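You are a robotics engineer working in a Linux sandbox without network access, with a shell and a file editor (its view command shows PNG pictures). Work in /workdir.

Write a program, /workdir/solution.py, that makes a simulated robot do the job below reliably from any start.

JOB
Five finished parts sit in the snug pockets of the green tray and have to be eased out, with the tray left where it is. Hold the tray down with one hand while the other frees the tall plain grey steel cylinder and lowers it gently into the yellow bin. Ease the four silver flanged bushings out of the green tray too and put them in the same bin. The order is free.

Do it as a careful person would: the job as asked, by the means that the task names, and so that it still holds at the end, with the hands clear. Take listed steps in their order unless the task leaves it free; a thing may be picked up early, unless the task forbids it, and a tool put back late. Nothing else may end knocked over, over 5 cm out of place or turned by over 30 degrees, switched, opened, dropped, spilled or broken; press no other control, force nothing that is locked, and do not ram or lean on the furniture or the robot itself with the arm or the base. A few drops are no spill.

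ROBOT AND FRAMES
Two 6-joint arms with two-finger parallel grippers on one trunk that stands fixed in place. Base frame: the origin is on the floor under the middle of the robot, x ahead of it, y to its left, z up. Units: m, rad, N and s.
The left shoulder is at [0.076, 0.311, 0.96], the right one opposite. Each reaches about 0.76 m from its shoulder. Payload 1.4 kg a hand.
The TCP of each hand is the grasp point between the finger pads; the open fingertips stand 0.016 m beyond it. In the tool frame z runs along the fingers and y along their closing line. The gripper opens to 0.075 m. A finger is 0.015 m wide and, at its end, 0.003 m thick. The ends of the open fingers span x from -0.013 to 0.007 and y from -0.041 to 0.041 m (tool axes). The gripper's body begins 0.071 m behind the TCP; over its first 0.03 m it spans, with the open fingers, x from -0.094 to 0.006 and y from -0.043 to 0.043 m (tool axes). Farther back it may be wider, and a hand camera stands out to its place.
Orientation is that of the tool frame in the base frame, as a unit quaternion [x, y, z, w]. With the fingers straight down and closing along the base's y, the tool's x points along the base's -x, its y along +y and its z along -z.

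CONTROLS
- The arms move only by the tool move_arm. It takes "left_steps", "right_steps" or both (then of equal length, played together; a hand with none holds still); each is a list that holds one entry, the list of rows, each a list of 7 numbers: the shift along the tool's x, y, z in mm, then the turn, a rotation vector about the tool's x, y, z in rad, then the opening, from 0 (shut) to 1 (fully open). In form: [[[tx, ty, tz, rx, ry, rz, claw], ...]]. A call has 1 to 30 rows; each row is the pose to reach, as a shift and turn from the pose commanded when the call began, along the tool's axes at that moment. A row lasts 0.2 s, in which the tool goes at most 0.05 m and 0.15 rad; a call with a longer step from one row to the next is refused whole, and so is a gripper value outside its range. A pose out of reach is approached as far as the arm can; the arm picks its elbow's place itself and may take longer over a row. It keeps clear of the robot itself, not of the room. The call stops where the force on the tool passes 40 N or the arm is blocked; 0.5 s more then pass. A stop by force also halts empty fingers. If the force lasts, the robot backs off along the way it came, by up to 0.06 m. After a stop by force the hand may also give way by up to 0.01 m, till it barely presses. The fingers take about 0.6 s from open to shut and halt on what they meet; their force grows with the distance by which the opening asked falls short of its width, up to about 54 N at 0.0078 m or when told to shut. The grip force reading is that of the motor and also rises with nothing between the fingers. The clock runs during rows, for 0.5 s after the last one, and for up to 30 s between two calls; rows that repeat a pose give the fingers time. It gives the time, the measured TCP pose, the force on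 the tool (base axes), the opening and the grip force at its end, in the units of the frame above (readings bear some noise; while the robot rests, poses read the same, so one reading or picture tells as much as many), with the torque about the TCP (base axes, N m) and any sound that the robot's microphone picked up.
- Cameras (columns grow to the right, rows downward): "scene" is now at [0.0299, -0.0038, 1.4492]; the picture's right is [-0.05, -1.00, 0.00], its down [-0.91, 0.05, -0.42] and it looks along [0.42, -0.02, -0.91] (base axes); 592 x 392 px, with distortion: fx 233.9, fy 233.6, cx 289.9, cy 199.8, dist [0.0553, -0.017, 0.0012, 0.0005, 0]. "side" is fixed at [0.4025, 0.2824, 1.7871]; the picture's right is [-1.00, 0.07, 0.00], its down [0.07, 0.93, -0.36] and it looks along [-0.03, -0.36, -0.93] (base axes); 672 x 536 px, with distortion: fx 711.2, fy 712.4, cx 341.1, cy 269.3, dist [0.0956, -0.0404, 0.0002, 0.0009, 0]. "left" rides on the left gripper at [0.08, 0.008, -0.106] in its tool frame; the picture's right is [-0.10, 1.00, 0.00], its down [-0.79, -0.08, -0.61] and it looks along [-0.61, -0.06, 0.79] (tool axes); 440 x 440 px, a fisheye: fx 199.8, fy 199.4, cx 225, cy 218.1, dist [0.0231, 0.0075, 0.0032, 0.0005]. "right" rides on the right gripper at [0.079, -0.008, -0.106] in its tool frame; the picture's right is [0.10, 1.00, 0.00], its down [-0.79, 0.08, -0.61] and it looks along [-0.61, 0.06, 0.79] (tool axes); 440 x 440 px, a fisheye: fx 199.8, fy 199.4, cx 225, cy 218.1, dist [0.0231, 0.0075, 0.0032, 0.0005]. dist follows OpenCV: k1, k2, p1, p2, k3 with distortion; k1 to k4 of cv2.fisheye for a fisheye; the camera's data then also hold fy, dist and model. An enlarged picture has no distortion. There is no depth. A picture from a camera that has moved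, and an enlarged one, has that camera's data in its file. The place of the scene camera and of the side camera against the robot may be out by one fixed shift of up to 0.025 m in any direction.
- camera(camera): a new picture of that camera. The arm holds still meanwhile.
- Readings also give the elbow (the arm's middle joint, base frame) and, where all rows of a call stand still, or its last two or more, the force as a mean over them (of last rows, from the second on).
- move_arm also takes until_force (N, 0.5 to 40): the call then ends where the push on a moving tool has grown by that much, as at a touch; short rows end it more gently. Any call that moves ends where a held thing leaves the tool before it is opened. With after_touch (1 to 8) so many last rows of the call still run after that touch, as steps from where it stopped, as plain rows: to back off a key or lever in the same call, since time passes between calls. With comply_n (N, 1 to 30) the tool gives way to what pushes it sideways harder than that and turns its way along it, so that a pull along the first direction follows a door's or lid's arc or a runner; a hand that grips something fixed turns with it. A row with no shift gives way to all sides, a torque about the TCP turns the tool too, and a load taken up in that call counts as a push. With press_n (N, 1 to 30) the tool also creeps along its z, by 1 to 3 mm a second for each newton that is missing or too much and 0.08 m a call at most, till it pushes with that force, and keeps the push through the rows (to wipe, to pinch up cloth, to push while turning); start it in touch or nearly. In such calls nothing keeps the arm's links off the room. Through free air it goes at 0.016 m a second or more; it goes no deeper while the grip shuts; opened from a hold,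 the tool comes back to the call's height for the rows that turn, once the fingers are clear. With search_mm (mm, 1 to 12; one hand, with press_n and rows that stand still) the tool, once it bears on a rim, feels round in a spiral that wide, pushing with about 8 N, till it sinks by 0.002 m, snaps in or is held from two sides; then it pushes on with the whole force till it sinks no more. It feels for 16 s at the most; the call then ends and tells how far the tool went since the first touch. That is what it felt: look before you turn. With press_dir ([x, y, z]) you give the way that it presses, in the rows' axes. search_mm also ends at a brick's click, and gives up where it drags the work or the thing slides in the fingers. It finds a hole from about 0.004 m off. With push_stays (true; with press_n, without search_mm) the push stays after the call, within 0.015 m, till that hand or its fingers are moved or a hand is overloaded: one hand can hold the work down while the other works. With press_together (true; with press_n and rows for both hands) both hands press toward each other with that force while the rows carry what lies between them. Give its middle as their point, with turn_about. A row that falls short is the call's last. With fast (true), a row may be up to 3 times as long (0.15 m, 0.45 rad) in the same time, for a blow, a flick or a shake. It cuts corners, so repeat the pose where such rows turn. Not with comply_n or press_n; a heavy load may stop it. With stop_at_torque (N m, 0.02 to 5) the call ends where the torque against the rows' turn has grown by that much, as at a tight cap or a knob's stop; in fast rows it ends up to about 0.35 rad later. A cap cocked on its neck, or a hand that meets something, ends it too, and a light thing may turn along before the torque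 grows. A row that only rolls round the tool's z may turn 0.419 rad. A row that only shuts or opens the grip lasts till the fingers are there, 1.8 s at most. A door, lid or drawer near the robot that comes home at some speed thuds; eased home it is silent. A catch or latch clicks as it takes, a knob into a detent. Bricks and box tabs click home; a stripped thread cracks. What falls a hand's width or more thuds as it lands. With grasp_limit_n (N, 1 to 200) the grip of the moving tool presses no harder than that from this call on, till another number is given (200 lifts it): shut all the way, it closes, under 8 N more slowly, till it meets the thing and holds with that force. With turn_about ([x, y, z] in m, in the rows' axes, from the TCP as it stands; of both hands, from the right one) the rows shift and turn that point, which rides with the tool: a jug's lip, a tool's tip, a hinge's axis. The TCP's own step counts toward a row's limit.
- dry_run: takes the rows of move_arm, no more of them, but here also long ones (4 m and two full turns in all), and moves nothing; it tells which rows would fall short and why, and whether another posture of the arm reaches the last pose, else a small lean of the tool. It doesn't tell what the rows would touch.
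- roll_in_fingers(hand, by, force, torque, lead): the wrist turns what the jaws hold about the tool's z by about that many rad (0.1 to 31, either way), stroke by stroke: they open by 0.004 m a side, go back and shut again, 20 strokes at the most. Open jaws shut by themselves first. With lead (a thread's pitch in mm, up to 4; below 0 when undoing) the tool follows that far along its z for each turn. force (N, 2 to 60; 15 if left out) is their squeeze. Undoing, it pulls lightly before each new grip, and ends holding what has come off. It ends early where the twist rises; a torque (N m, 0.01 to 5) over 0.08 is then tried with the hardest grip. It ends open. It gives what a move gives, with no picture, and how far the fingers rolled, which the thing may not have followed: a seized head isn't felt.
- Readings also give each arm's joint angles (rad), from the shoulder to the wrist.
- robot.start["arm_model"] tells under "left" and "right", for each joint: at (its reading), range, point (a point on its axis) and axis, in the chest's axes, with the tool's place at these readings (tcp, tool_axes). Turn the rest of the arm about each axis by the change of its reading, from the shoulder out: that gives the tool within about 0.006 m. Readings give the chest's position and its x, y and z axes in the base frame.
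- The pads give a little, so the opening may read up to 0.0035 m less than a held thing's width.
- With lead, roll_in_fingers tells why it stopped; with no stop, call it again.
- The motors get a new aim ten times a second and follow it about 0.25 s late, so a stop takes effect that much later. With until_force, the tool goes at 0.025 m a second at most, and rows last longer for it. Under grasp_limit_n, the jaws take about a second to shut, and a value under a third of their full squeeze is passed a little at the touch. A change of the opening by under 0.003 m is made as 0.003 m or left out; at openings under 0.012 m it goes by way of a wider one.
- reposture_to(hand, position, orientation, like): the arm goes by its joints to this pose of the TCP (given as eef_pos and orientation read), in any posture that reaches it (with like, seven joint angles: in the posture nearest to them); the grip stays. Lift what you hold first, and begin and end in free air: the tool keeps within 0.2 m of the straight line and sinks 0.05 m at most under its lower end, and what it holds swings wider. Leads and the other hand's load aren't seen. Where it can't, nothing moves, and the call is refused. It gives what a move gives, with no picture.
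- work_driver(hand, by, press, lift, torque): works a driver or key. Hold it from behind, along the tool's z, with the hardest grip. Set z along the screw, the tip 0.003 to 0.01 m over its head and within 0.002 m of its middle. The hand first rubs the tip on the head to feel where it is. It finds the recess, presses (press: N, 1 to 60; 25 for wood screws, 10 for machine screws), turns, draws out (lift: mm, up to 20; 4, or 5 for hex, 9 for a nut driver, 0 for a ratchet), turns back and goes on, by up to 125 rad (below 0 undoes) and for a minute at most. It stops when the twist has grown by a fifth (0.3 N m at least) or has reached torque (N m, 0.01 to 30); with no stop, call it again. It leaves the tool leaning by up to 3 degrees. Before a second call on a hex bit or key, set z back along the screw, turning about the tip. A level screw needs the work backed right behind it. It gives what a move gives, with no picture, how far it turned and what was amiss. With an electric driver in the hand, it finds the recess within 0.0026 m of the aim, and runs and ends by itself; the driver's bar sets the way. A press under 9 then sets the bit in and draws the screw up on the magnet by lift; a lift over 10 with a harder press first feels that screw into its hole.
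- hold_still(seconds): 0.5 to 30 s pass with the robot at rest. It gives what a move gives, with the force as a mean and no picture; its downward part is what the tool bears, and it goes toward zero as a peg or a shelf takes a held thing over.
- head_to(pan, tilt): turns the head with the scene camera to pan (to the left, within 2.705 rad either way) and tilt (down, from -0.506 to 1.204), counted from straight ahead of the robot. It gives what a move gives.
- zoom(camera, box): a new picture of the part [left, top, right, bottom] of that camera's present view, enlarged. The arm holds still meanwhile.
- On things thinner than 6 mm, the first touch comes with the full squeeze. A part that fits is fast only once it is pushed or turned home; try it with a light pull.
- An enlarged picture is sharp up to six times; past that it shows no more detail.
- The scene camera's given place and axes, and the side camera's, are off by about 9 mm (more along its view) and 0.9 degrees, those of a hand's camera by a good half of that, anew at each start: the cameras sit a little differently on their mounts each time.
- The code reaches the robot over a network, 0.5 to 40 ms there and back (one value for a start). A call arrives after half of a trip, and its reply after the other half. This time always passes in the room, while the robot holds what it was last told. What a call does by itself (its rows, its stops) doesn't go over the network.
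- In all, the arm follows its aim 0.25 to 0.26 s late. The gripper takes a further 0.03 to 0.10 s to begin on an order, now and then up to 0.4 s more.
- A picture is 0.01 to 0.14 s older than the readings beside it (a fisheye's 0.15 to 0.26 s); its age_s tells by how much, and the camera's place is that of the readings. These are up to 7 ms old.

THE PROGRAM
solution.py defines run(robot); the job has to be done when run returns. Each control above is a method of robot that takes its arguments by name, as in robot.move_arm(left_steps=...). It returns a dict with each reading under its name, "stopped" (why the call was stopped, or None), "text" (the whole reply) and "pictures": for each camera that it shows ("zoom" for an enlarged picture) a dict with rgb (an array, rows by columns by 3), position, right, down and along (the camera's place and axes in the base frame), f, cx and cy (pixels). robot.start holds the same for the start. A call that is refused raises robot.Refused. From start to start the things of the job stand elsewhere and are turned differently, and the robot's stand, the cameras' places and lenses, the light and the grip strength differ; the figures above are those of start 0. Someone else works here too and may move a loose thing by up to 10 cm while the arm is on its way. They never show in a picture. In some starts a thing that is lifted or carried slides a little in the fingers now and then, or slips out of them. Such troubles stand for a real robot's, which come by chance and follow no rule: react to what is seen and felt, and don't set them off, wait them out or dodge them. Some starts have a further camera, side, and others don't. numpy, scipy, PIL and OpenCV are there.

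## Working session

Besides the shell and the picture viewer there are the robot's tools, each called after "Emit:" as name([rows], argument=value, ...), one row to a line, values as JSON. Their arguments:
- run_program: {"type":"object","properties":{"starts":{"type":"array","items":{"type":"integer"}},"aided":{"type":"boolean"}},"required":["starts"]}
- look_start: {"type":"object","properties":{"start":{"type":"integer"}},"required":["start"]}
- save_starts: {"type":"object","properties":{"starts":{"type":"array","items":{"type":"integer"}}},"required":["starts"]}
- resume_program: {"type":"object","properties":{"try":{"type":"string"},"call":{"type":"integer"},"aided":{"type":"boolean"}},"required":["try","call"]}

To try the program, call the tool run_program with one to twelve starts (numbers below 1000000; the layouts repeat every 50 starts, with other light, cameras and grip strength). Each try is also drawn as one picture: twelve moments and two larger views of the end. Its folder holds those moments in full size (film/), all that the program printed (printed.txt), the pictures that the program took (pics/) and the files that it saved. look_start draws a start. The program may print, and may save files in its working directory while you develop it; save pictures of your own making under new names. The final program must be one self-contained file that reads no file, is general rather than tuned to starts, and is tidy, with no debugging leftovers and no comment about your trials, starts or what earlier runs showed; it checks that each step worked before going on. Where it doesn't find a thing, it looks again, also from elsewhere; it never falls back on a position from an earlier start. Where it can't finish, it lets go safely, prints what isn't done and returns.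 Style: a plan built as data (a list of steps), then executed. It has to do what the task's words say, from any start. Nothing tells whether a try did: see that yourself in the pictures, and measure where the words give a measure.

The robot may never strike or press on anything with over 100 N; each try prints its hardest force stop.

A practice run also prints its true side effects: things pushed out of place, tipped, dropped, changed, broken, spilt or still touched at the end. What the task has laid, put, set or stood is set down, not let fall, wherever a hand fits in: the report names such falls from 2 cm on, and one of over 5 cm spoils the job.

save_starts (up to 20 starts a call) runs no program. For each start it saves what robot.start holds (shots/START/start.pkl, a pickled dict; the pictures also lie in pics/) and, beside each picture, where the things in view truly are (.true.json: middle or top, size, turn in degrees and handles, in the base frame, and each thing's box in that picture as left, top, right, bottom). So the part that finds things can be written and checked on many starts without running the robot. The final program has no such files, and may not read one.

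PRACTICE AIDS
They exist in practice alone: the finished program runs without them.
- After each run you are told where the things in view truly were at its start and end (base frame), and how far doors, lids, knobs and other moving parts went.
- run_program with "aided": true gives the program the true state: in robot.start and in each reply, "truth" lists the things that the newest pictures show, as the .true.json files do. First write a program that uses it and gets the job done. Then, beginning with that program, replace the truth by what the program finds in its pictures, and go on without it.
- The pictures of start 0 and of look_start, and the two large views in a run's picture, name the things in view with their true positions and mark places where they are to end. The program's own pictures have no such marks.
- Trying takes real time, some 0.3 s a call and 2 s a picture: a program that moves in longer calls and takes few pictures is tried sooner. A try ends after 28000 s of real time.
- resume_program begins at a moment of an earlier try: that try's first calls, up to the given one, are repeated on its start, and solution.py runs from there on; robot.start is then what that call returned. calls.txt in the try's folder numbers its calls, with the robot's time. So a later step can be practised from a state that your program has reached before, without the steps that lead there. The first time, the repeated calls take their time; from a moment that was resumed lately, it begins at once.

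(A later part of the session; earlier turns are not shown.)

```bash
cd /workdir/src; wc -l *.py; cat build.sh; cat p1_geom.py
```

```text
  1712 core.py
    74 debug.py
    10 drops.py
     9 ed.py
    10 exp.py
   229 p1_geom.py
   434 p2_vision.py
   113 p3_belief.py
   403 p4_plan.py
   533 p5_work.py
    17 snap.py
    15 topple.py
  3559 total
cd /workdir/src; cat p1_geom.py p2_vision.py p3_belief.py p4_plan.py p5_work.py > core.py
if [ "$1" = final ]; then cp core.py ../solution.py; else cat core.py debug.py snap.py $1 > ../solution.py; fi; python -m py_compile ../solution.py; rm -rf ../__pycache__
"""Eases the five parts out of the green tray and sets them down in the yellow bin.

One hand holds the tray down while the other lifts a part straight out of its pocket. A part
that no hand can take all the way is stood on the bench and taken on from there. The job is a
list of steps (see make_plan), which run() carries out.
"""
import contextlib
import functools
import itertools
import math
from collections import namedtuple
from dataclasses import dataclass

import cv2
import numpy as np
from numpy.linalg import inv, norm
from scipy.ndimage import gaussian_filter1d, maximum_filter1d
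from scipy.optimize import least_squares
from scipy.sparse.csgraph import dijkstra
from scipy.spatial import ConvexHull
from scipy.spatial.distance import cdist
from scipy.spatial.transform import Rotation

# ------------------------------------------------------------------ the things (m, N)

BENCH_HEIGHT = 0.715                        # nominal; refined from the pictures
TRAY = np.array([0.205, 0.104, 0.016])      # its frame: x lengthwise, origin on the bench
BIN = np.array([0.150, 0.235, 0.125])       # its frame: the low wall is at -y
PITCH, WALL, FLOOR = 0.0505, 0.003, 0.004
POCKETS = np.array([[(i - 1.5) * PITCH, (j - 0.5) * PITCH, FLOOR] for i in range(4) for j in range(2)])
BIN_RIM, BIN_FOOT, BIN_NOTCH = np.array([(75, 117.5, 125), (72.3, 115, 0), (63, -116.4, 69)]) / 1000   # a corner of each
BIN_WALLS = np.array([                      # opposite corners of the walls, the corner posts and the lip
    [(71, -117.5, 0), (75, 117.5, 125)], [(-75, -117.5, 0), (-71, 117.5, 125)],
    [(-75, 113, 0), (75, 117.5, 125)], [(-75, -117.5, 0), (75, -113, 68)],
    [(63, -117.5, 68), (75, -114, 125)], [(-75, -117.5, 68), (-63, -114, 125)],
    [(-71, 106, 119), (71, 113, 123)]]) / 1000

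# A part as drums (radius, foot, top) about its axis, counted from its middle.
Kind = namedtuple("Kind", "name drums bore weight")
CYLINDER = Kind("steel cylinder", ((0.0225, -0.03, 0.03),), 0.0, 7.3)
BUSHING = Kind("flanged bushing", ((0.022, -0.013, -0.008), (0.01375, -0.008, 0.013)), 0.0085, 1.0)

# How a part is handled as it stands or lies. radius, height: of the room it takes; width: where
# it is gripped; tips: height of the fingertips over its foot; lean: the most at set-down.
Form = namedtuple("Form", "radius height width opening tips lean lying")
UPRIGHT = {CYLINDER: Form(0.0225, 0.060, 0.045, 0.060, 0.030, 0.2, False),
           BUSHING: Form(0.022, 0.026, 0.0275, 0.037, 0.011, 0.72, False)}
LYING = {CYLINDER: Form(0.035, 0.045, 0.045, 0.060, 0.013, 0.2, True),
         BUSHING: Form(0.026, 0.042, 0.044, 0.060, 0.011, 0.72, True)}
FLANGE_UP = Form(0.022, 0.026, 0.044, 0.056, 0.013, 0.4, False)

# ------------------------------------------------------------------ geometry

UP = np.array([0.0, 0.0, 1.0])
DOWNWARD = np.diag([-1.0, 1.0, -1.0])


def unit(v):
    return v / np.maximum(norm(v, axis=-1, keepdims=True), 1e-12)


def vec(*columns):
    return np.stack(np.broadcast_arrays(*columns), -1).astype(float)


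def lattice(*axes):
    return np.stack(np.meshgrid(*axes, indexing="ij"), -1).reshape(-1, len(axes))


def turn(v):
    """Rotation matrices of rotation vectors."""
    v = np.array(v, float)
    return Rotation.from_rotvec(v.reshape(-1, 3)).as_matrix().reshape(v.shape + (3,))


def frame(p=(0, 0, 0), rotation=np.eye(3)):
    out = np.zeros(np.broadcast_shapes(np.shape(p)[:-1], np.shape(rotation)[:-2]) + (4, 4))
    out[..., :3, :3], out[..., :3, 3], out[..., 3, 3] = rotation, p, 1
    return out


def nudge(x):
    """The frame of a shift and a rotation vector."""
    return frame(x[:3], turn(x[3:]))


def offset(a, b):
    """Shift and rotation vector that lead from frame a to frame b, in the axes of a."""
    d = inv(a) @ b
    return np.r_[d[:3, 3], Rotation.from_matrix(d[:3, :3]).as_rotvec()]


def carry(pose, points):
    moved = np.asarray(points) @ np.swapaxes(pose[..., :3, :3], -1, -2)
    return moved + (pose[..., None, :3, 3] if pose.ndim > 2 else pose[:3, 3])


def raised(pose, height):
    return frame(vec(0, 0, height)) @ pose


def attitude(heading, tilt, roll=0.0):
    """Fingers down, then tilted so that they point toward the heading."""
    return turn(vec(0, 0, heading)) @ turn(vec(0, -tilt, 0)) @ DOWNWARD @ turn(vec(0, 0, roll))


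Solid = namedtuple("Solid", "pose half rounding margin")


def block(pose, low, high, margin=0.0, rounding=0.0):
    """An upright box between two corners; with rounding alone, a cylinder."""
    low, high = np.array(low, float), np.array(high, float)
    return Solid(pose @ frame((low + high) / 2), np.abs(high - low) / 2, rounding, margin)


def distance(solid, points):
    d = np.abs(carry(inv(solid.pose), points)) - solid.half
    x, y, z = d[..., 0], d[..., 1], d[..., 2]
    r = np.hypot(np.maximum(x, 0), np.maximum(y, 0)) + np.minimum(np.maximum(x, y), 0) - solid.rounding
    return np.hypot(np.maximum(r, 0), np.maximum(z, 0)) + np.minimum(np.maximum(r, z), 0) - solid.margin


# ------------------------------------------------------------------ the arms

SIDE = {"left": 1, "right": -1}
OTHER = {"left": "right", "right": "left"}
UPPER_ARM, FOREARM, BEND, WRIST = 0.264, 0.2522, 0.2402, 0.074
WRIST_TO_TCP = np.array([0.044, 0.0, 0.1663])
JOINT_LOW = np.array([-1.7, -0.9, BEND + 0.33, -1.46, -1.3, -1.95])
JOINT_HIGH = np.array([1.7, 1.95, 2.9, 1.46, 1.3, 1.95])
STIFFNESS = np.array([80.0, 80, 80, 10, 10, 10])                   # N m / rad
STICTION = np.array([0.004, 0.011, 0.007, 0.004, 0.004, 0.005])    # rad
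LOAD_FRICTION = np.array([0.0, 0.12, 0.06, 0.0, 0.0, 0.0])         # as a share of the load
EASY_LEAD, MOST_LEAD = 0.05, 0.086                                 # m by which a command may lead the tool
FULL_OPENING = 0.075
FINGERTIP = np.array([0.004, 0.0, 0.016])
PINCH = np.array([-0.001, 0.0, 0.007])

# Balls that cover a finger (y counted from its pad) and the rest of the hand: x, y, z, radius in mm.
FINGER_BALLS = np.array([
    (4, 1, 13, 3), (-6, 1, 9, 3), (2, 2, 2, 5), (-13, 2, 0, 4), (0, 3, -12, 7), (-21, 3, -12, 7),
    (-2, 6, -28, 10), (-21, 5, -28, 10), (-42, 5, -33, 9), (-5, 10, -52, 15), (-30, 10, -52, 15),
    (-55, 10, -52, 15), (-80, 10, -52, 15)]) / 1000
HAND_BALLS = np.array(
    [(x, y, -72, 16) for x in (-8, -44, -80) for y in (-30, 30)]
    + [(-44, 0, z, 32) for z in (-100, -135, -170)]
    + [(-82, 0, -88, 18), (10, 2, -113, 11), (35, 4, -113, 11), (58, 6, -113, 11), (80, 8, -114, 15)]) / 1000


def arm_base(hand):
    return np.array([0.06, 0.3 * SIDE[hand], 0.96])


def chain(hand, q):
    """Tool pose, joint pivots and joint axes for the joint angles q."""
    out, across = vec(np.cos(q[..., 0]), np.sin(q[..., 0]), 0), vec(-np.sin(q[..., 0]), np.cos(q[..., 0]), 0)
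    shoulder, elbow, pitch, swing, roll = (q[..., i, None] for i in range(1, 6))

    def toward(angle):
        return out * np.sin(angle) + UP * np.cos(angle)

    last = shoulder + elbow + pitch
    links = [0 * out, 0.02 * out, UPPER_ARM * toward(shoulder), FOREARM * toward(shoulder + elbow - BEND),
             WRIST * toward(last), 0 * out]
    pivots = arm_base(hand) + np.cumsum(np.stack(links, -2), -2)
    hinge = toward(last - np.pi / 2)
    z = toward(last) * np.cos(swing) + across * np.sin(swing)
    x = np.cross(hinge, z) * np.sin(roll) - hinge * np.cos(roll)
    axes = np.stack([x, np.cross(z, x), z], -1)
    pose = frame(pivots[..., 5, :] + axes @ WRIST_TO_TCP, axes)
    return pose, pivots, np.stack([UP + 0 * out, across, across, across, hinge, z], -2)


def angles(hand, pose):
    """Joint angles for a tool pose; the elbow comes out straight where it is out of reach."""
    x, y, z = (pose[..., :3, i] for i in range(3))
    wrist = pose[..., :3, 3] - pose[..., :3, :3] @ WRIST_TO_TCP - arm_base(hand)
    pan = np.arctan2(wrist[..., 1], wrist[..., 0])
    out, across = vec(np.cos(pan), np.sin(pan), 0), vec(-np.sin(pan), np.cos(pan), 0)
    swing = np.arcsin(np.clip((z * across).sum(-1), -1, 1))
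    lean = np.arctan2((z * out).sum(-1), -z[..., 2])
    r = (wrist * out).sum(-1) - WRIST * np.sin(lean) - 0.02
    h = wrist[..., 2] + WRIST * np.cos(lean)
    bend = np.arccos(np.clip((r * r + h * h - UPPER_ARM ** 2 - FOREARM ** 2) / (2 * UPPER_ARM * FOREARM), -1, 1))
    shoulder = np.arctan2(r, h) - np.arctan2(FOREARM * np.sin(bend), UPPER_ARM + FOREARM * np.cos(bend))
    hinge = out * np.cos(lean)[..., None] + UP * np.sin(lean)[..., None]
    roll = np.arctan2((y * hinge).sum(-1), -(x * hinge).sum(-1))
    return vec(pan, shoulder, bend + BEND, np.pi - shoulder - bend - BEND - lean, swing, roll)


def in_range(q):
    return ((q > JOINT_LOW) & (q < JOINT_HIGH)).all(-1)


def compliance(hand, q):
    """How far each joint, and how far the fingers, give way to a weight of 1 N at the fingers."""
    pose, pivots, axes = chain(hand, q)
    sweeps = np.cross(axes, carry(pose, [PINCH]) - pivots)
    give = -sweeps[..., 2] / STIFFNESS
    return give, norm((sweeps * give[..., None]).sum(-2), axis=-1)


def friction(sag):
    """How far the command must lead each joint, beyond its sag, before it moves."""
    return STICTION + LOAD_FRICTION * np.abs(sag)


def resting_aim(hand, q, load):
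    """The command that keeps the joints at q under a load; at arm's length, their friction bears some of it."""
    give, lead = compliance(hand, q)
    sag = give * load
    return q - sag + friction(sag) * np.clip(sag / 0.01, -1, 1) * np.clip((abs(load) * lead - EASY_LEAD) / 0.018, 0, 1)


def arm_balls(hand, q, gap):
    """Centres and radii of balls that cover the arm, for each row of joint angles."""
    pose, pivots, axes = chain(hand, q)
    finger = FINGER_BALLS + [0, gap / 2, 0, 0]
    tool = np.vstack([finger, finger * [1, -1, 1, 1], HAND_BALLS * [1, SIDE[hand], 1, 1]])
    shoulder, elbow, pitch, wrist = (pivots[:, i] for i in range(1, 5))
    links = [(wrist + axes[:, 4] * 0.062, 0.045), (pitch + axes[:, 4] * 0.04, 0.05)]
    links += [(pitch + (elbow - pitch) * t, 0.05) for t in (0, 0.25, 0.5, 0.75, 1)]
    hump = np.cross(unit(pitch - elbow), axes[:, 1])
    links += [(pitch + (elbow - pitch + 0.06 * hump) * t, 0.05) for t in (0.45, 0.75)]
    links += [(shoulder + (elbow - shoulder) * t, 0.055) for t in (0.35, 0.7)]
    centres = np.concatenate([carry(pose, tool[:, :3]), np.stack([c for c, _ in links], 1)], 1)
    return centres, np.r_[tool[:, 3], [r for _, r in links]]
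```

```bash
cd /workdir/src; cat p2_vision.py
```

```text
# ------------------------------------------------------------------ seeing

Sighting = namedtuple("Sighting", "pose cover matched share")
Hunch = namedtuple("Hunch", "score middle axis")
LIKELY = 0.4   # the score from which a hunch is taken for a part


def ramp(value, low, high):
    return np.clip((value - low) / (high - low), 0, 1)


def sample(image, pixels):
    flat = np.float32(pixels).reshape(len(pixels), -1, 2)
    values = cv2.remap(image, flat[..., 0], flat[..., 1], cv2.INTER_LINEAR, borderMode=cv2.BORDER_REPLICATE)
    return values.reshape(pixels.shape[:-1] + image.shape[2:])


def along_lines(lines, step):
    """Evenly spread points on line segments, and the direction at each."""
    points, directions = [], []
    for a, b in np.array(lines, float):
        count = max(1, round(norm(b - a) / step))
        points += [a + (b - a) * (i + 0.5) / count for i in range(count)]
        directions += [unit(b - a)] * count
    return np.array(points), np.array(directions)


def behind(points, balls):
    """Whether points are hidden from the origin by any of these balls (x, y, z, radius)."""
    return (unit(points) @ balls[:, :3].T > np.sqrt(np.abs(balls ** 2 @ [1, 1, 1, -1]))).any(-1)


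def carry_balls(pose, balls):
    return np.c_[carry(pose, balls[:, :3]), balls[:, 3]]


class Picture:
    """A picture with its lens. Its methods take points in the camera's frame."""

    def __init__(self, camera, data):
        self.camera, self.data = camera, data
        self.rgb = np.float32(data["rgb"])
        axes = Rotation.from_matrix(np.array([data["right"], data["down"], data["along"]]).T)
        self.pose = frame(data["position"], axes.as_matrix())
        self.joints = self.mount = self.gap = None
        self.screens = np.zeros((0, 4))   # balls round the robot and the parts
        self.cargo = np.zeros((0, 4))     # those round the parts, in the tray's frame

    def shade(self):
        return np.log(self.rgb + 12)

    def brightness(self):
        return np.log(self.rgb @ np.float32([0.3, 0.5, 0.2]) + 15)

    def glitter(self):
        return cv2.morphologyEx(cv2.GaussianBlur(self.brightness, (0, 0), 1.0), cv2.MORPH_GRADIENT, np.ones((5, 5)))

    def green(self):
        r, g, b = cv2.split(cv2.GaussianBlur(self.rgb, (0, 0), 1.0))
        return ramp((g - np.maximum(r, b)) / (g + 20), 0.04, 0.1)

    def yellow(self):
        r, g, b = cv2.split(cv2.GaussianBlur(self.rgb, (0, 0), 1.0))
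        return ramp((np.minimum(r, g) - b) / (np.maximum(r, g) + 20), 0.19, 0.27)

    def features(self):
        """The direction of edges, as a vector of twice their angle, and where tray or bin show."""
        dx, dy = (cv2.Sobel(cv2.GaussianBlur(self.shade, (0, 0), 0.7), -1, *order) / 8 for order in ((1, 0), (0, 1)))
        edges = vec((dx * dx - dy * dy).sum(2), 2 * (dx * dy).sum(2)) / ((dx * dx + dy * dy).sum(2, keepdims=True) + 0.004)
        vivid = ramp(self.rgb[..., 1] - self.rgb[..., 2], 55, 80)   # steel that mirrors the bin is duller
        return np.float32(np.dstack([cv2.GaussianBlur(edges, (0, 0), 0.7), np.maximum(self.green, self.yellow * vivid)]))

    def pixels(self, points):
        x, y, z = points[..., 0], points[..., 1], points[..., 2]
        if self.data.get("model") == "fisheye":
            r = np.maximum(np.hypot(x, y), 1e-9)
            angle = np.arctan2(r, z)
            scale = angle * np.polyval([*self.data["dist"][::-1], 1], angle * angle) / r
            x, y = x * scale, y * scale
        else:
            x, y = x / np.maximum(z, 1e-3), y / np.maximum(z, 1e-3)
            if self.data.get("model") == "radial":
                k1, k2, p1, p2, k3 = self.data["dist"]
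                r2 = np.minimum(x * x + y * y, 3)
                scale = 1 + r2 * (k1 + r2 * (k2 + r2 * k3))
                x, y = (x * scale + 2 * p1 * x * y + p2 * (r2 + 2 * x * x),
                        y * scale + p1 * (r2 + 2 * y * y) + 2 * p2 * x * y)
        return vec(self.data["f"] * x + self.data["cx"], self.data.get("fy", self.data["f"]) * y + self.data["cy"])

    def shows(self, points):
        """Whether points are in the picture and not behind the robot or a part."""
        pixels = self.pixels(points)
        inside = ((pixels > 3) & (pixels < np.array(self.rgb.shape[1::-1]) - 4)).all(-1)
        return inside & (unit(points)[..., 2] > 0.42) & ~behind(points, self.screens)

    def crossings(self, pose, points, directions):
        """Pixels of points on a thing's edges, and the direction across each edge."""
        pixels = self.pixels(carry(pose, points))
        along = unit(self.pixels(carry(pose, points + 1e-3 * directions)) - pixels)
        return pixels, along[..., ::-1] * [1, -1]


Edges = namedtuple("Edges", "picture points targets normals weights shown")


def fit_edges(pose, find_edges, spans, leeway, blur=0.4):
    """Moves a pose until its edges lie on those that find_edges(pose, span) finds, in ever narrower spans."""
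    def misses(x):
        return np.concatenate([((e.picture.pixels(carry(pose @ nudge(x), e.points)) - e.targets) * e.normals).sum(1)
                               for e in edges])

    def penalties(x):
        miss = misses(x) / max(blur, span * 0.15)
        return np.r_[0.4 * weights * np.sign(miss) * np.sqrt(np.log1p(miss * miss)), x / leeway]

    x = np.zeros(6)
    for span in spans:
        edges = find_edges(pose @ nudge(x), span)
        weights = np.concatenate([e.weights for e in edges])
        fit = least_squares(penalties, x, x_scale=[0.001] * 3 + [0.01] * 3, max_nfev=20)
        x = fit.x
    matched = ((weights > 0.3) & (np.abs(misses(x)) < 2.25 * blur)).sum()
    visible = sum(e.shown.sum() for e in edges)
    cover = inv(fit.jac[:-6].T @ fit.jac[:-6] + 25 * np.eye(6)) + np.diag(np.square([0.0003] * 3 + [0.002] * 3))
    return Sighting(pose @ nudge(x), cover, matched, matched / max(visible, 1))


TRAY_RIDGES = along_lines(
    [[(i * PITCH, j * PITCH + d, TRAY[2]) for d in (-0.021, 0.021)] for i in range(-2, 3) for j in (-0.5, 0.5)]
    + [[((i + 0.5) * PITCH + d, j * PITCH, TRAY[2]) for d in (-0.021, 0.021)] for i in range(-2, 2) for j in (-1, 0, 1)],
    0.0047)


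def corners(corner):
    return [np.multiply(corner, (x, y, 1)) for x, y in ((1, -1), (1, 1), (-1, 1), (-1, -1))]


def loop(points):
    return [*itertools.pairwise(points + points[:1])]


TOP, BASE = corners(TRAY * [0.5, 0.5, 1]), corners(TRAY * [0.5, 0.5, 0])
TRAY_FACES = ConvexHull(TOP + BASE).equations
TRAY_EDGES = along_lines([*loop(TOP), *loop(BASE), *zip(TOP, BASE)], 0.006)
RIM, FOOT = corners(BIN_RIM), corners(BIN_FOOT)
NOTCH = [(-BIN_NOTCH[0], *RIM[0][1:]), BIN_NOTCH * (-1, 1, 1), BIN_NOTCH, (BIN_NOTCH[0], *RIM[0][1:])]
BIN_FACES = ConvexHull(RIM + FOOT).equations
BIN_EDGES = along_lines([*itertools.pairwise(RIM + NOTCH), *loop(FOOT),
                         *(np.stack([RIM, FOOT], 1) * (0.988, 0.992, 1))], 0.007)


def pierce(faces, eye, through):
    """Where sight lines enter and leave a convex hull, in shares of the way to these points."""
    slopes = (through - eye) @ faces[:, :3].T + 1e-12
    shares = -(eye @ faces[:, :3].T + faces[:, 3]) / slopes
    return np.where(slopes < 0, shares, 0).max(1), np.where(slopes > 0, shares, np.inf).min(1)


def hits_tray(eye, through):
    """Whether sight lines, given in the tray's frame, meet it."""
    return np.less(*pierce(TRAY_FACES, eye, through))


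def hits_bin(eye, through, beyond=True):
    """Whether sight lines, given in the bin's frame, meet its walls or its floor before, or also beyond, these points."""
    def open_at(share):
        x, y, z = (eye + share[:, None] * (through - eye)).T
        in_notch = (y < 0) & (np.abs(x) < BIN_NOTCH[0]) & (z > BIN_NOTCH[2])
        return (share <= 0) | (share > (np.inf if beyond else 0.97)) | (z > BIN[2] - 1e-6) | in_notch

    enter, leave = pierce(BIN_FACES, eye, through)
    return (enter < leave) & ~(open_at(enter) & open_at(leave))


def outline(edges, hits, pose):
    """Points and directions of the edges that bound a thing in a view, and a step of 1 mm outward at each."""
    points, directions = edges
    eye = inv(pose)[:3, 3]
    aside = 0.001 * unit(np.cross(points - eye, directions))
    outward = 1.0 * hits(eye, points - 2 * aside) - hits(eye, points + 2 * aside)
    rim = np.flatnonzero(outward) if outward.any() else [0]
    return points[rim], directions[rim], aside[rim] * outward[rim, None]


def outline_edges(picture, pose, span, colour, bounds):
    """The border of a colour, sought within span mm of an outline."""
    points, directions, aside = bounds
    pixels, normals = picture.crossings(pose, points, directions)
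    per_mm = ((picture.pixels(carry(pose, points + aside)) - pixels) * normals).sum(1)[:, None]
    normals = normals * np.sign(per_mm)
    steps = np.linspace(-1, 1, 61) * np.maximum(span * np.abs(per_mm), 2)

    def read(image, shift):
        return sample(image, pixels[:, None] + (steps + shift)[..., None] * normals[:, None])

    contrast = norm(read(picture.rgb, -0.8) - read(picture.rgb, 0.8), axis=-1)
    response = contrast * (read(colour, -2.5) - read(colour, 3.5))
    return strongest(picture, pose, points, pixels, normals, steps, (response - 5) / 25)


def bin_edges(picture, pose, span):
    return outline_edges(picture, pose, span, picture.yellow, outline(BIN_EDGES, hits_bin, pose))


def bin_missing(picture, pose):
    """Whether the colours on both sides of its outline show that the bin is not at this pose."""
    points, _, aside = outline(BIN_EDGES, hits_bin, pose)
    probes = np.vstack([points - 15 * aside, points + 15 * aside])
    shown = picture.shows(carry(pose, probes))
    wrong = (sample(picture.yellow, picture.pixels(carry(pose, probes))) > 0.5) != hits_bin(inv(pose)[:3, 3], probes)
    return (wrong & shown).sum() > 12 + 0.25 * shown.sum()


def tray_edges(picture, pose, span):
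    """The bright tops of the tray's walls, sought within span mm of the pose; in wide spans, its outline too."""
    points, directions = TRAY_RIDGES
    pixels, normals = picture.crossings(pose, points, directions)
    beside = picture.pixels(carry(pose, points + 1e-3 * directions[:, [1, 0, 2]]))
    per_mm = np.abs(((beside - pixels) * normals).sum(1))[:, None]
    steps = np.linspace(-1, 1, 41) * np.maximum(span * per_mm, 1.5)

    def read(image, shift=0.0):
        return sample(image, pixels[:, None] + (steps + shift)[..., None] * normals[:, None])

    top = (read(picture.brightness, 0.75 * per_mm) + read(picture.brightness, -0.75 * per_mm)) / 2
    flanks = [(top - read(picture.brightness, side * np.maximum(1.5 * per_mm + 1.3, 2))).clip(0) for side in (1, -1)]
    response = np.sqrt(flanks[0] * flanks[1]) * read(picture.green)
    uncovered = (sample(picture.yellow, pixels) < 0.5) & ~behind(carry(pose, points), carry_balls(pose, picture.cargo))
    edges = strongest(picture, pose, points, pixels, normals, steps, (response - 0.04) / 0.12, uncovered)
    if span > 4:
        edges += outline_edges(picture, pose, span, picture.green, outline(TRAY_EDGES, hits_tray, pose))
    return edges


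def strongest(picture, pose, points, pixels, normals, steps, response, uncovered=True):
    best, rows, shown = response.argmax(1), np.arange(len(points)), picture.shows(carry(pose, points)) & uncovered
    weights = response[rows, best].clip(0, 1) * (best % (steps.shape[1] - 1) > 0) * shown
    return [Edges(picture, points, pixels + normals * steps[rows, best, None], normals, weights, shown)]


Look = namedtuple("Look", "extent level colour hits edges spans blur")
LOOKS = {"tray": Look(0.15, 0.012, "green", hits_tray, tray_edges, (14, 10, 7, 5, 3, 2), 0.45),
         "bin": Look(0.23, 0.06, "yellow", hits_bin, bin_edges, (30, 18, 10, 6, 4), 0.7)}


def guesses(picture, name, pose, reach, turns, count):
    """Poses within reach of this one, shifted and turned on the bench, whose silhouette has the thing's colour."""
    look, cell = LOOKS[name], 0.004
    half = int(look.extent / cell)
    own, wide = (np.arange(-n, n + 1) * cell for n in (half, half + int(reach / cell)))
    ground = carry(pose, lattice(wide, wide, [look.level])).reshape(len(wide), -1, 3)
    evidence = np.float32((2 * sample(getattr(picture, look.colour), picture.pixels(ground)) - 0.7) * picture.shows(ground))
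    scores = []
    for angle in turns:
        inside = look.hits(inv(pose)[:3, 3] @ turn(UP * angle), lattice(own, own, [look.level]) @ turn(UP * angle))
        outside = cell * cv2.distanceTransform(np.uint8(~inside).reshape(len(own), -1), cv2.DIST_L2, 5)
        template = np.interp(outside, [0, 0.014, 0.025, 0.035], [1, -1, -1, 0])
        scores.append(cv2.matchTemplate(evidence, np.float32(template), cv2.TM_CCORR))
    scores, found = np.ravel(scores), []
    places = lattice(turns, wide[half:-half], wide[half:-half])
    for _ in range(count):
        angle, x, y = place = places[scores.argmax()]
        scores[norm((places - place) * [0.06, 1, 1], axis=1) < 0.018] = -np.inf
        found.append(pose @ frame([x, y, 0], turn(UP * angle)))
    return found


def sight(picture, name, poses, least=45, share=0.6):
    """The best fit of the tray or the bin that starts from one of these poses, or None."""
    look, leeway = LOOKS[name], np.array([0.03, 0.03, 0.015, 0.05, 0.05, 0.2])
    fits = [fit_edges(pose, functools.partial(look.edges, picture), look.spans, leeway, look.blur) for pose in poses]
    best = max(fits, key=lambda fit: fit.matched * fit.share)
    pinned = np.linalg.eigvalsh(inv(best.cover)[:2, :2])[0] > 0.002 ** -2
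    return best if pinned and best.matched >= least and best.share >= share else None


def disc(radius):
    points = lattice(*[np.linspace(-radius, radius, 13)] * 2, [0])
    return points[norm(points, axis=1) <= radius]


def bare(picture, patches):
    """Which of these patches of the bench show nothing but bench, tray or bin."""
    brightness, green, yellow = (sample(image, picture.pixels(patches)) for image in (picture.brightness, picture.green, picture.yellow))
    unknown = green + yellow < 0.3
    odd = unknown & (np.abs(brightness - np.median(brightness[unknown])) > 0.55)
    return (odd | ~picture.shows(patches)).mean(1) < 0.04


def pocket_contents(views):
    """The pocket of the cylinder and those of the bushings, from (picture, tray pose) pairs."""
    def average(image, points, hidden_by=None):
        values = []
        for picture, pose in views:
            seen = carry(pose, points)
            clear = picture.shows(seen)
            if hidden_by is not None:
                axis = carry(pose, hidden_by + vec(0, 0, np.linspace(0.015, tall.height, 5)))
                clear &= norm(np.cross(unit(seen)[:, None], axis), axis=-1).min(1) > tall.radius
            values += list(sample(getattr(picture, image), picture.pixels(seen))[clear])
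        return np.mean(values) if len(values) > 20 else 1.0

    tall = UPRIGHT[CYLINDER]
    column = np.vstack([disc(0.014) + UP * z for z in (0.01, 0.025, tall.height)])
    cylinder = min(POCKETS, key=lambda p: average("green", p + column) + average("glitter", p + column))
    return cylinder, [p for p in POCKETS if average("green", p + disc(0.017) + UP * 0.008, cylinder) < 0.5]


@functools.cache
def part_edges(kind):
    """Points and directions of a part's edges, then of its skin, and their weights as seen from each elevation over x."""
    def ring(radius, z):
        around = np.linspace(0, 2 * np.pi, int(8 + radius / 0.001))
        return [*itertools.pairwise(vec(radius * np.cos(around), radius * np.sin(around), z))] if radius else []

    (widest, foot, _), top = kind.drums[0], kind.drums[-1][2]
    lines, skin = ring(widest, foot) + ring(kind.bore, foot) + ring(kind.bore, top), ring(widest - 0.004, foot)[::3]
    for radius, low, high in kind.drums:
        lines += ring(radius, high) + [[(0, y, low), (0, y, high)] for y in (-radius, radius)]
        skin += ring(radius - 0.003, high)[::3] + [[(radius, 0, low), (radius, 0, high)]]
    points, directions = along_lines(lines + skin, 0.004)
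    on_edge = np.arange(len(points)) < len(along_lines(lines, 0.004)[0])
    elevation = np.radians(np.arange(-90, 91, 5))[:, None, None]
    rays = points + vec(np.cos(elevation), 0, np.sin(elevation)) * np.arange(0.001, 0.04, 0.001)[:, None, None]
    seen = ~np.any([(norm(rays[..., :2], axis=-1) < radius - 2e-4) & (np.abs(rays[..., 2] - (low + high) / 2) < (high - low) / 2 - 1e-5)
                    for radius, low, high in kind.drums], axis=(0, 2))
    weights = vec(seen & on_edge, seen & on_edge, seen & ~on_edge)
    return points, directions, weights / weights.sum(1, keepdims=True)


def part_template(picture, kind, middles, axes):
    """Pixels of a part at each of these poses, and the features that speak for it there."""
    points, directions, weights = part_edges(kind)
    toward_eye = unit(-middles)
    aside = unit(np.cross(axes, toward_eye))
    pixels, normals = picture.crossings(frame(middles, np.stack([np.cross(aside, axes), aside, axes], -1)), points, directions)
    elevation = np.degrees(np.arcsin((axes * toward_eye).sum(1).clip(-1, 1)))
    weights = weights[np.round(elevation / 5 + 18).astype(int)]
    x, y = normals[..., 0], normals[..., 1]
    edges = vec(x * x - y * y, 2 * x * y, 0)
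    grain = (edges * weights).sum(1, keepdims=True)   # what any set of parallel lines would match
    return pixels, ((edges - grain) / np.sqrt(1 - (grain ** 2).sum(2, keepdims=True)) - 0.4 * UP) * weights


def likeness(views, kind, middles, axes):
    """How well a part at each of these poses fits the (picture, camera pose) pairs."""
    total = 0
    for picture, camera in views:
        pixels, wanted = part_template(picture, kind, carry(inv(camera), middles), axes @ camera[:3, :3])
        total = total + (sample(picture.features, pixels) * wanted).sum((1, 2))
    return total / len(views)


def part_guesses(view, kind, middles, count):
    """The likeliest of these middles in a view from afar, each with the likeliest axis."""
    picture, camera = view
    z, around = np.linspace(1, -1, 160), 2.39996 * np.arange(160)
    axes = vec(np.sqrt(1 - z * z) * np.cos(around), np.sqrt(1 - z * z) * np.sin(around), z)[:80 * len(kind.drums)]
    centre = carry(inv(camera), middles.mean(0))
    pixels, wanted = part_template(picture, kind, centre, axes @ camera[:3, :3])
    steps = np.round(pixels - picture.pixels(centre)).astype(int)
    reach, places, scores = np.abs(steps).max(), picture.pixels(carry(inv(camera), middles)), []
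    features = np.pad(picture.features, [(reach, reach), (reach, reach), (0, 0)])
    for (columns, rows), values in zip(np.swapaxes(steps, 1, 2) + reach, wanted):
        template = np.zeros((2 * reach + 1, 2 * reach + 1, 3), np.float32)
        np.add.at(template, (rows, columns), values)
        scores.append(sample(cv2.dilate(cv2.matchTemplate(features, template, cv2.TM_CCORR), np.ones((3, 3))), places))
    best, scores, found = np.argmax(scores, 0), np.max(scores, 0), []
    for _ in range(count):
        found.append((middles[scores.argmax()], axes[best[scores.argmax()]]))
        scores[norm(middles - found[-1][0], axis=1) < 0.012] = -np.inf
    return found


def refine_part(views, kind, middle, axis, shift, sway):
    """The best fit near a pose; the rows of shift, and sway, set the first steps."""
    dice = np.random.default_rng(0)
    middles, axes = np.array([middle]), np.array([axis])
    for scale in np.geomspace(1, 0.04, 12):
        parents = dice.integers(len(middles), size=400)
        middles = np.vstack([middles, middles[parents] + scale * dice.normal(size=(400, len(shift))) @ shift])
        axes = np.vstack([axes, unit(axes[parents] + scale * sway * dice.normal(size=(400, 3)))])
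        scores = likeness(views, kind, middles, axes)
        keep = np.argsort(-scores)[:20]
        middles, axes = middles[keep], axes[keep]
    return Hunch(scores.max(), middles[0], axes[0])


def finger_edges(hand, gap):
    """Edges of the fingers that the hand's own camera sees, in the tool's frame."""
    finger = [[(7, 2.45, 15), (7, 7.4, -12.5)], [(7, 7.4, -12.5), (7, 21.45, -46)], [(-8.1, 0.1, 12), (-17.9, 0.1, 0)],
              [(-17.9, 0.1, 0), (-40.1, 1.6, -25)]] + [[(6, 0.2, 16), (6, 1.4, 16)]] * 3
    rack = [[(7, -30, -64), (7, -14, -64)], [(7, -35, -66), (7, -35, -72)]]
    return along_lines(np.vstack([(np.array(lines) / 1000 + [0, gap / 2, 0]) * [1, side, 1]
                                  for side, lines in ((SIDE[hand], finger + rack), (-SIDE[hand], finger))]), 0.003)


def camera_mount(pictures, nominal):
    """Where a hand's camera truly sits in the tool's frame, from its pictures of the open fingers."""
    points, directions = finger_edges(pictures[0].camera, pictures[0].gap)
    points, directions = carry(inv(nominal), points), directions @ nominal[:3, :3]

    def contrast(picture, pose, steps):
        pixels, normals = picture.crossings(pose, points, directions)
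        sides = [sum(sample(picture.shade, (pixels + k * normals[:, ::-1] * [1, -1])[:, None]
                            + (steps + side)[:, None] * normals[:, None]) for k in (-1.5, 0, 1.5)) for side in (-0.8, 0.8)]
        step = norm(sides[0] - sides[1], axis=-1) / 3
        return pixels, normals, step / (step + 0.25)

    def find_edges(pose, span):
        steps, found = np.linspace(-0.6, 0.6, 41) * span, []
        for picture in pictures:
            pixels, normals, response = contrast(picture, pose, steps)
            found += strongest(picture, pose, points, pixels, normals, np.tile(steps, (len(points), 1)), response)
        return found

    shifts, score = lattice(range(-14, 15), range(-14, 15), range(-30, 31, 2)) / 1000, 0
    steps = np.arange(-70, 70.1, 0.5)
    for picture in pictures:
        pixels, normals, response = (a[::2] for a in contrast(picture, frame(), steps))
        response = gaussian_filter1d(maximum_filter1d(response, 5), 2)
        across = ((picture.pixels(points[::2] + shifts[:, None]) - pixels) * normals).sum(-1)
        score = score + response[np.arange(len(pixels)), np.searchsorted(steps[:-1], across - 0.25)].mean(1)
    fits = [fit_edges(frame(shifts[score.argmax()] + UP * depth), find_edges, (6.5, 4, 2.5), np.array([1] * 3 + [0.015] * 3))
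            for depth in (0, -0.003, 0.003)]
    return nominal @ inv(max(fits, key=lambda fit: fit.matched).pose)
```

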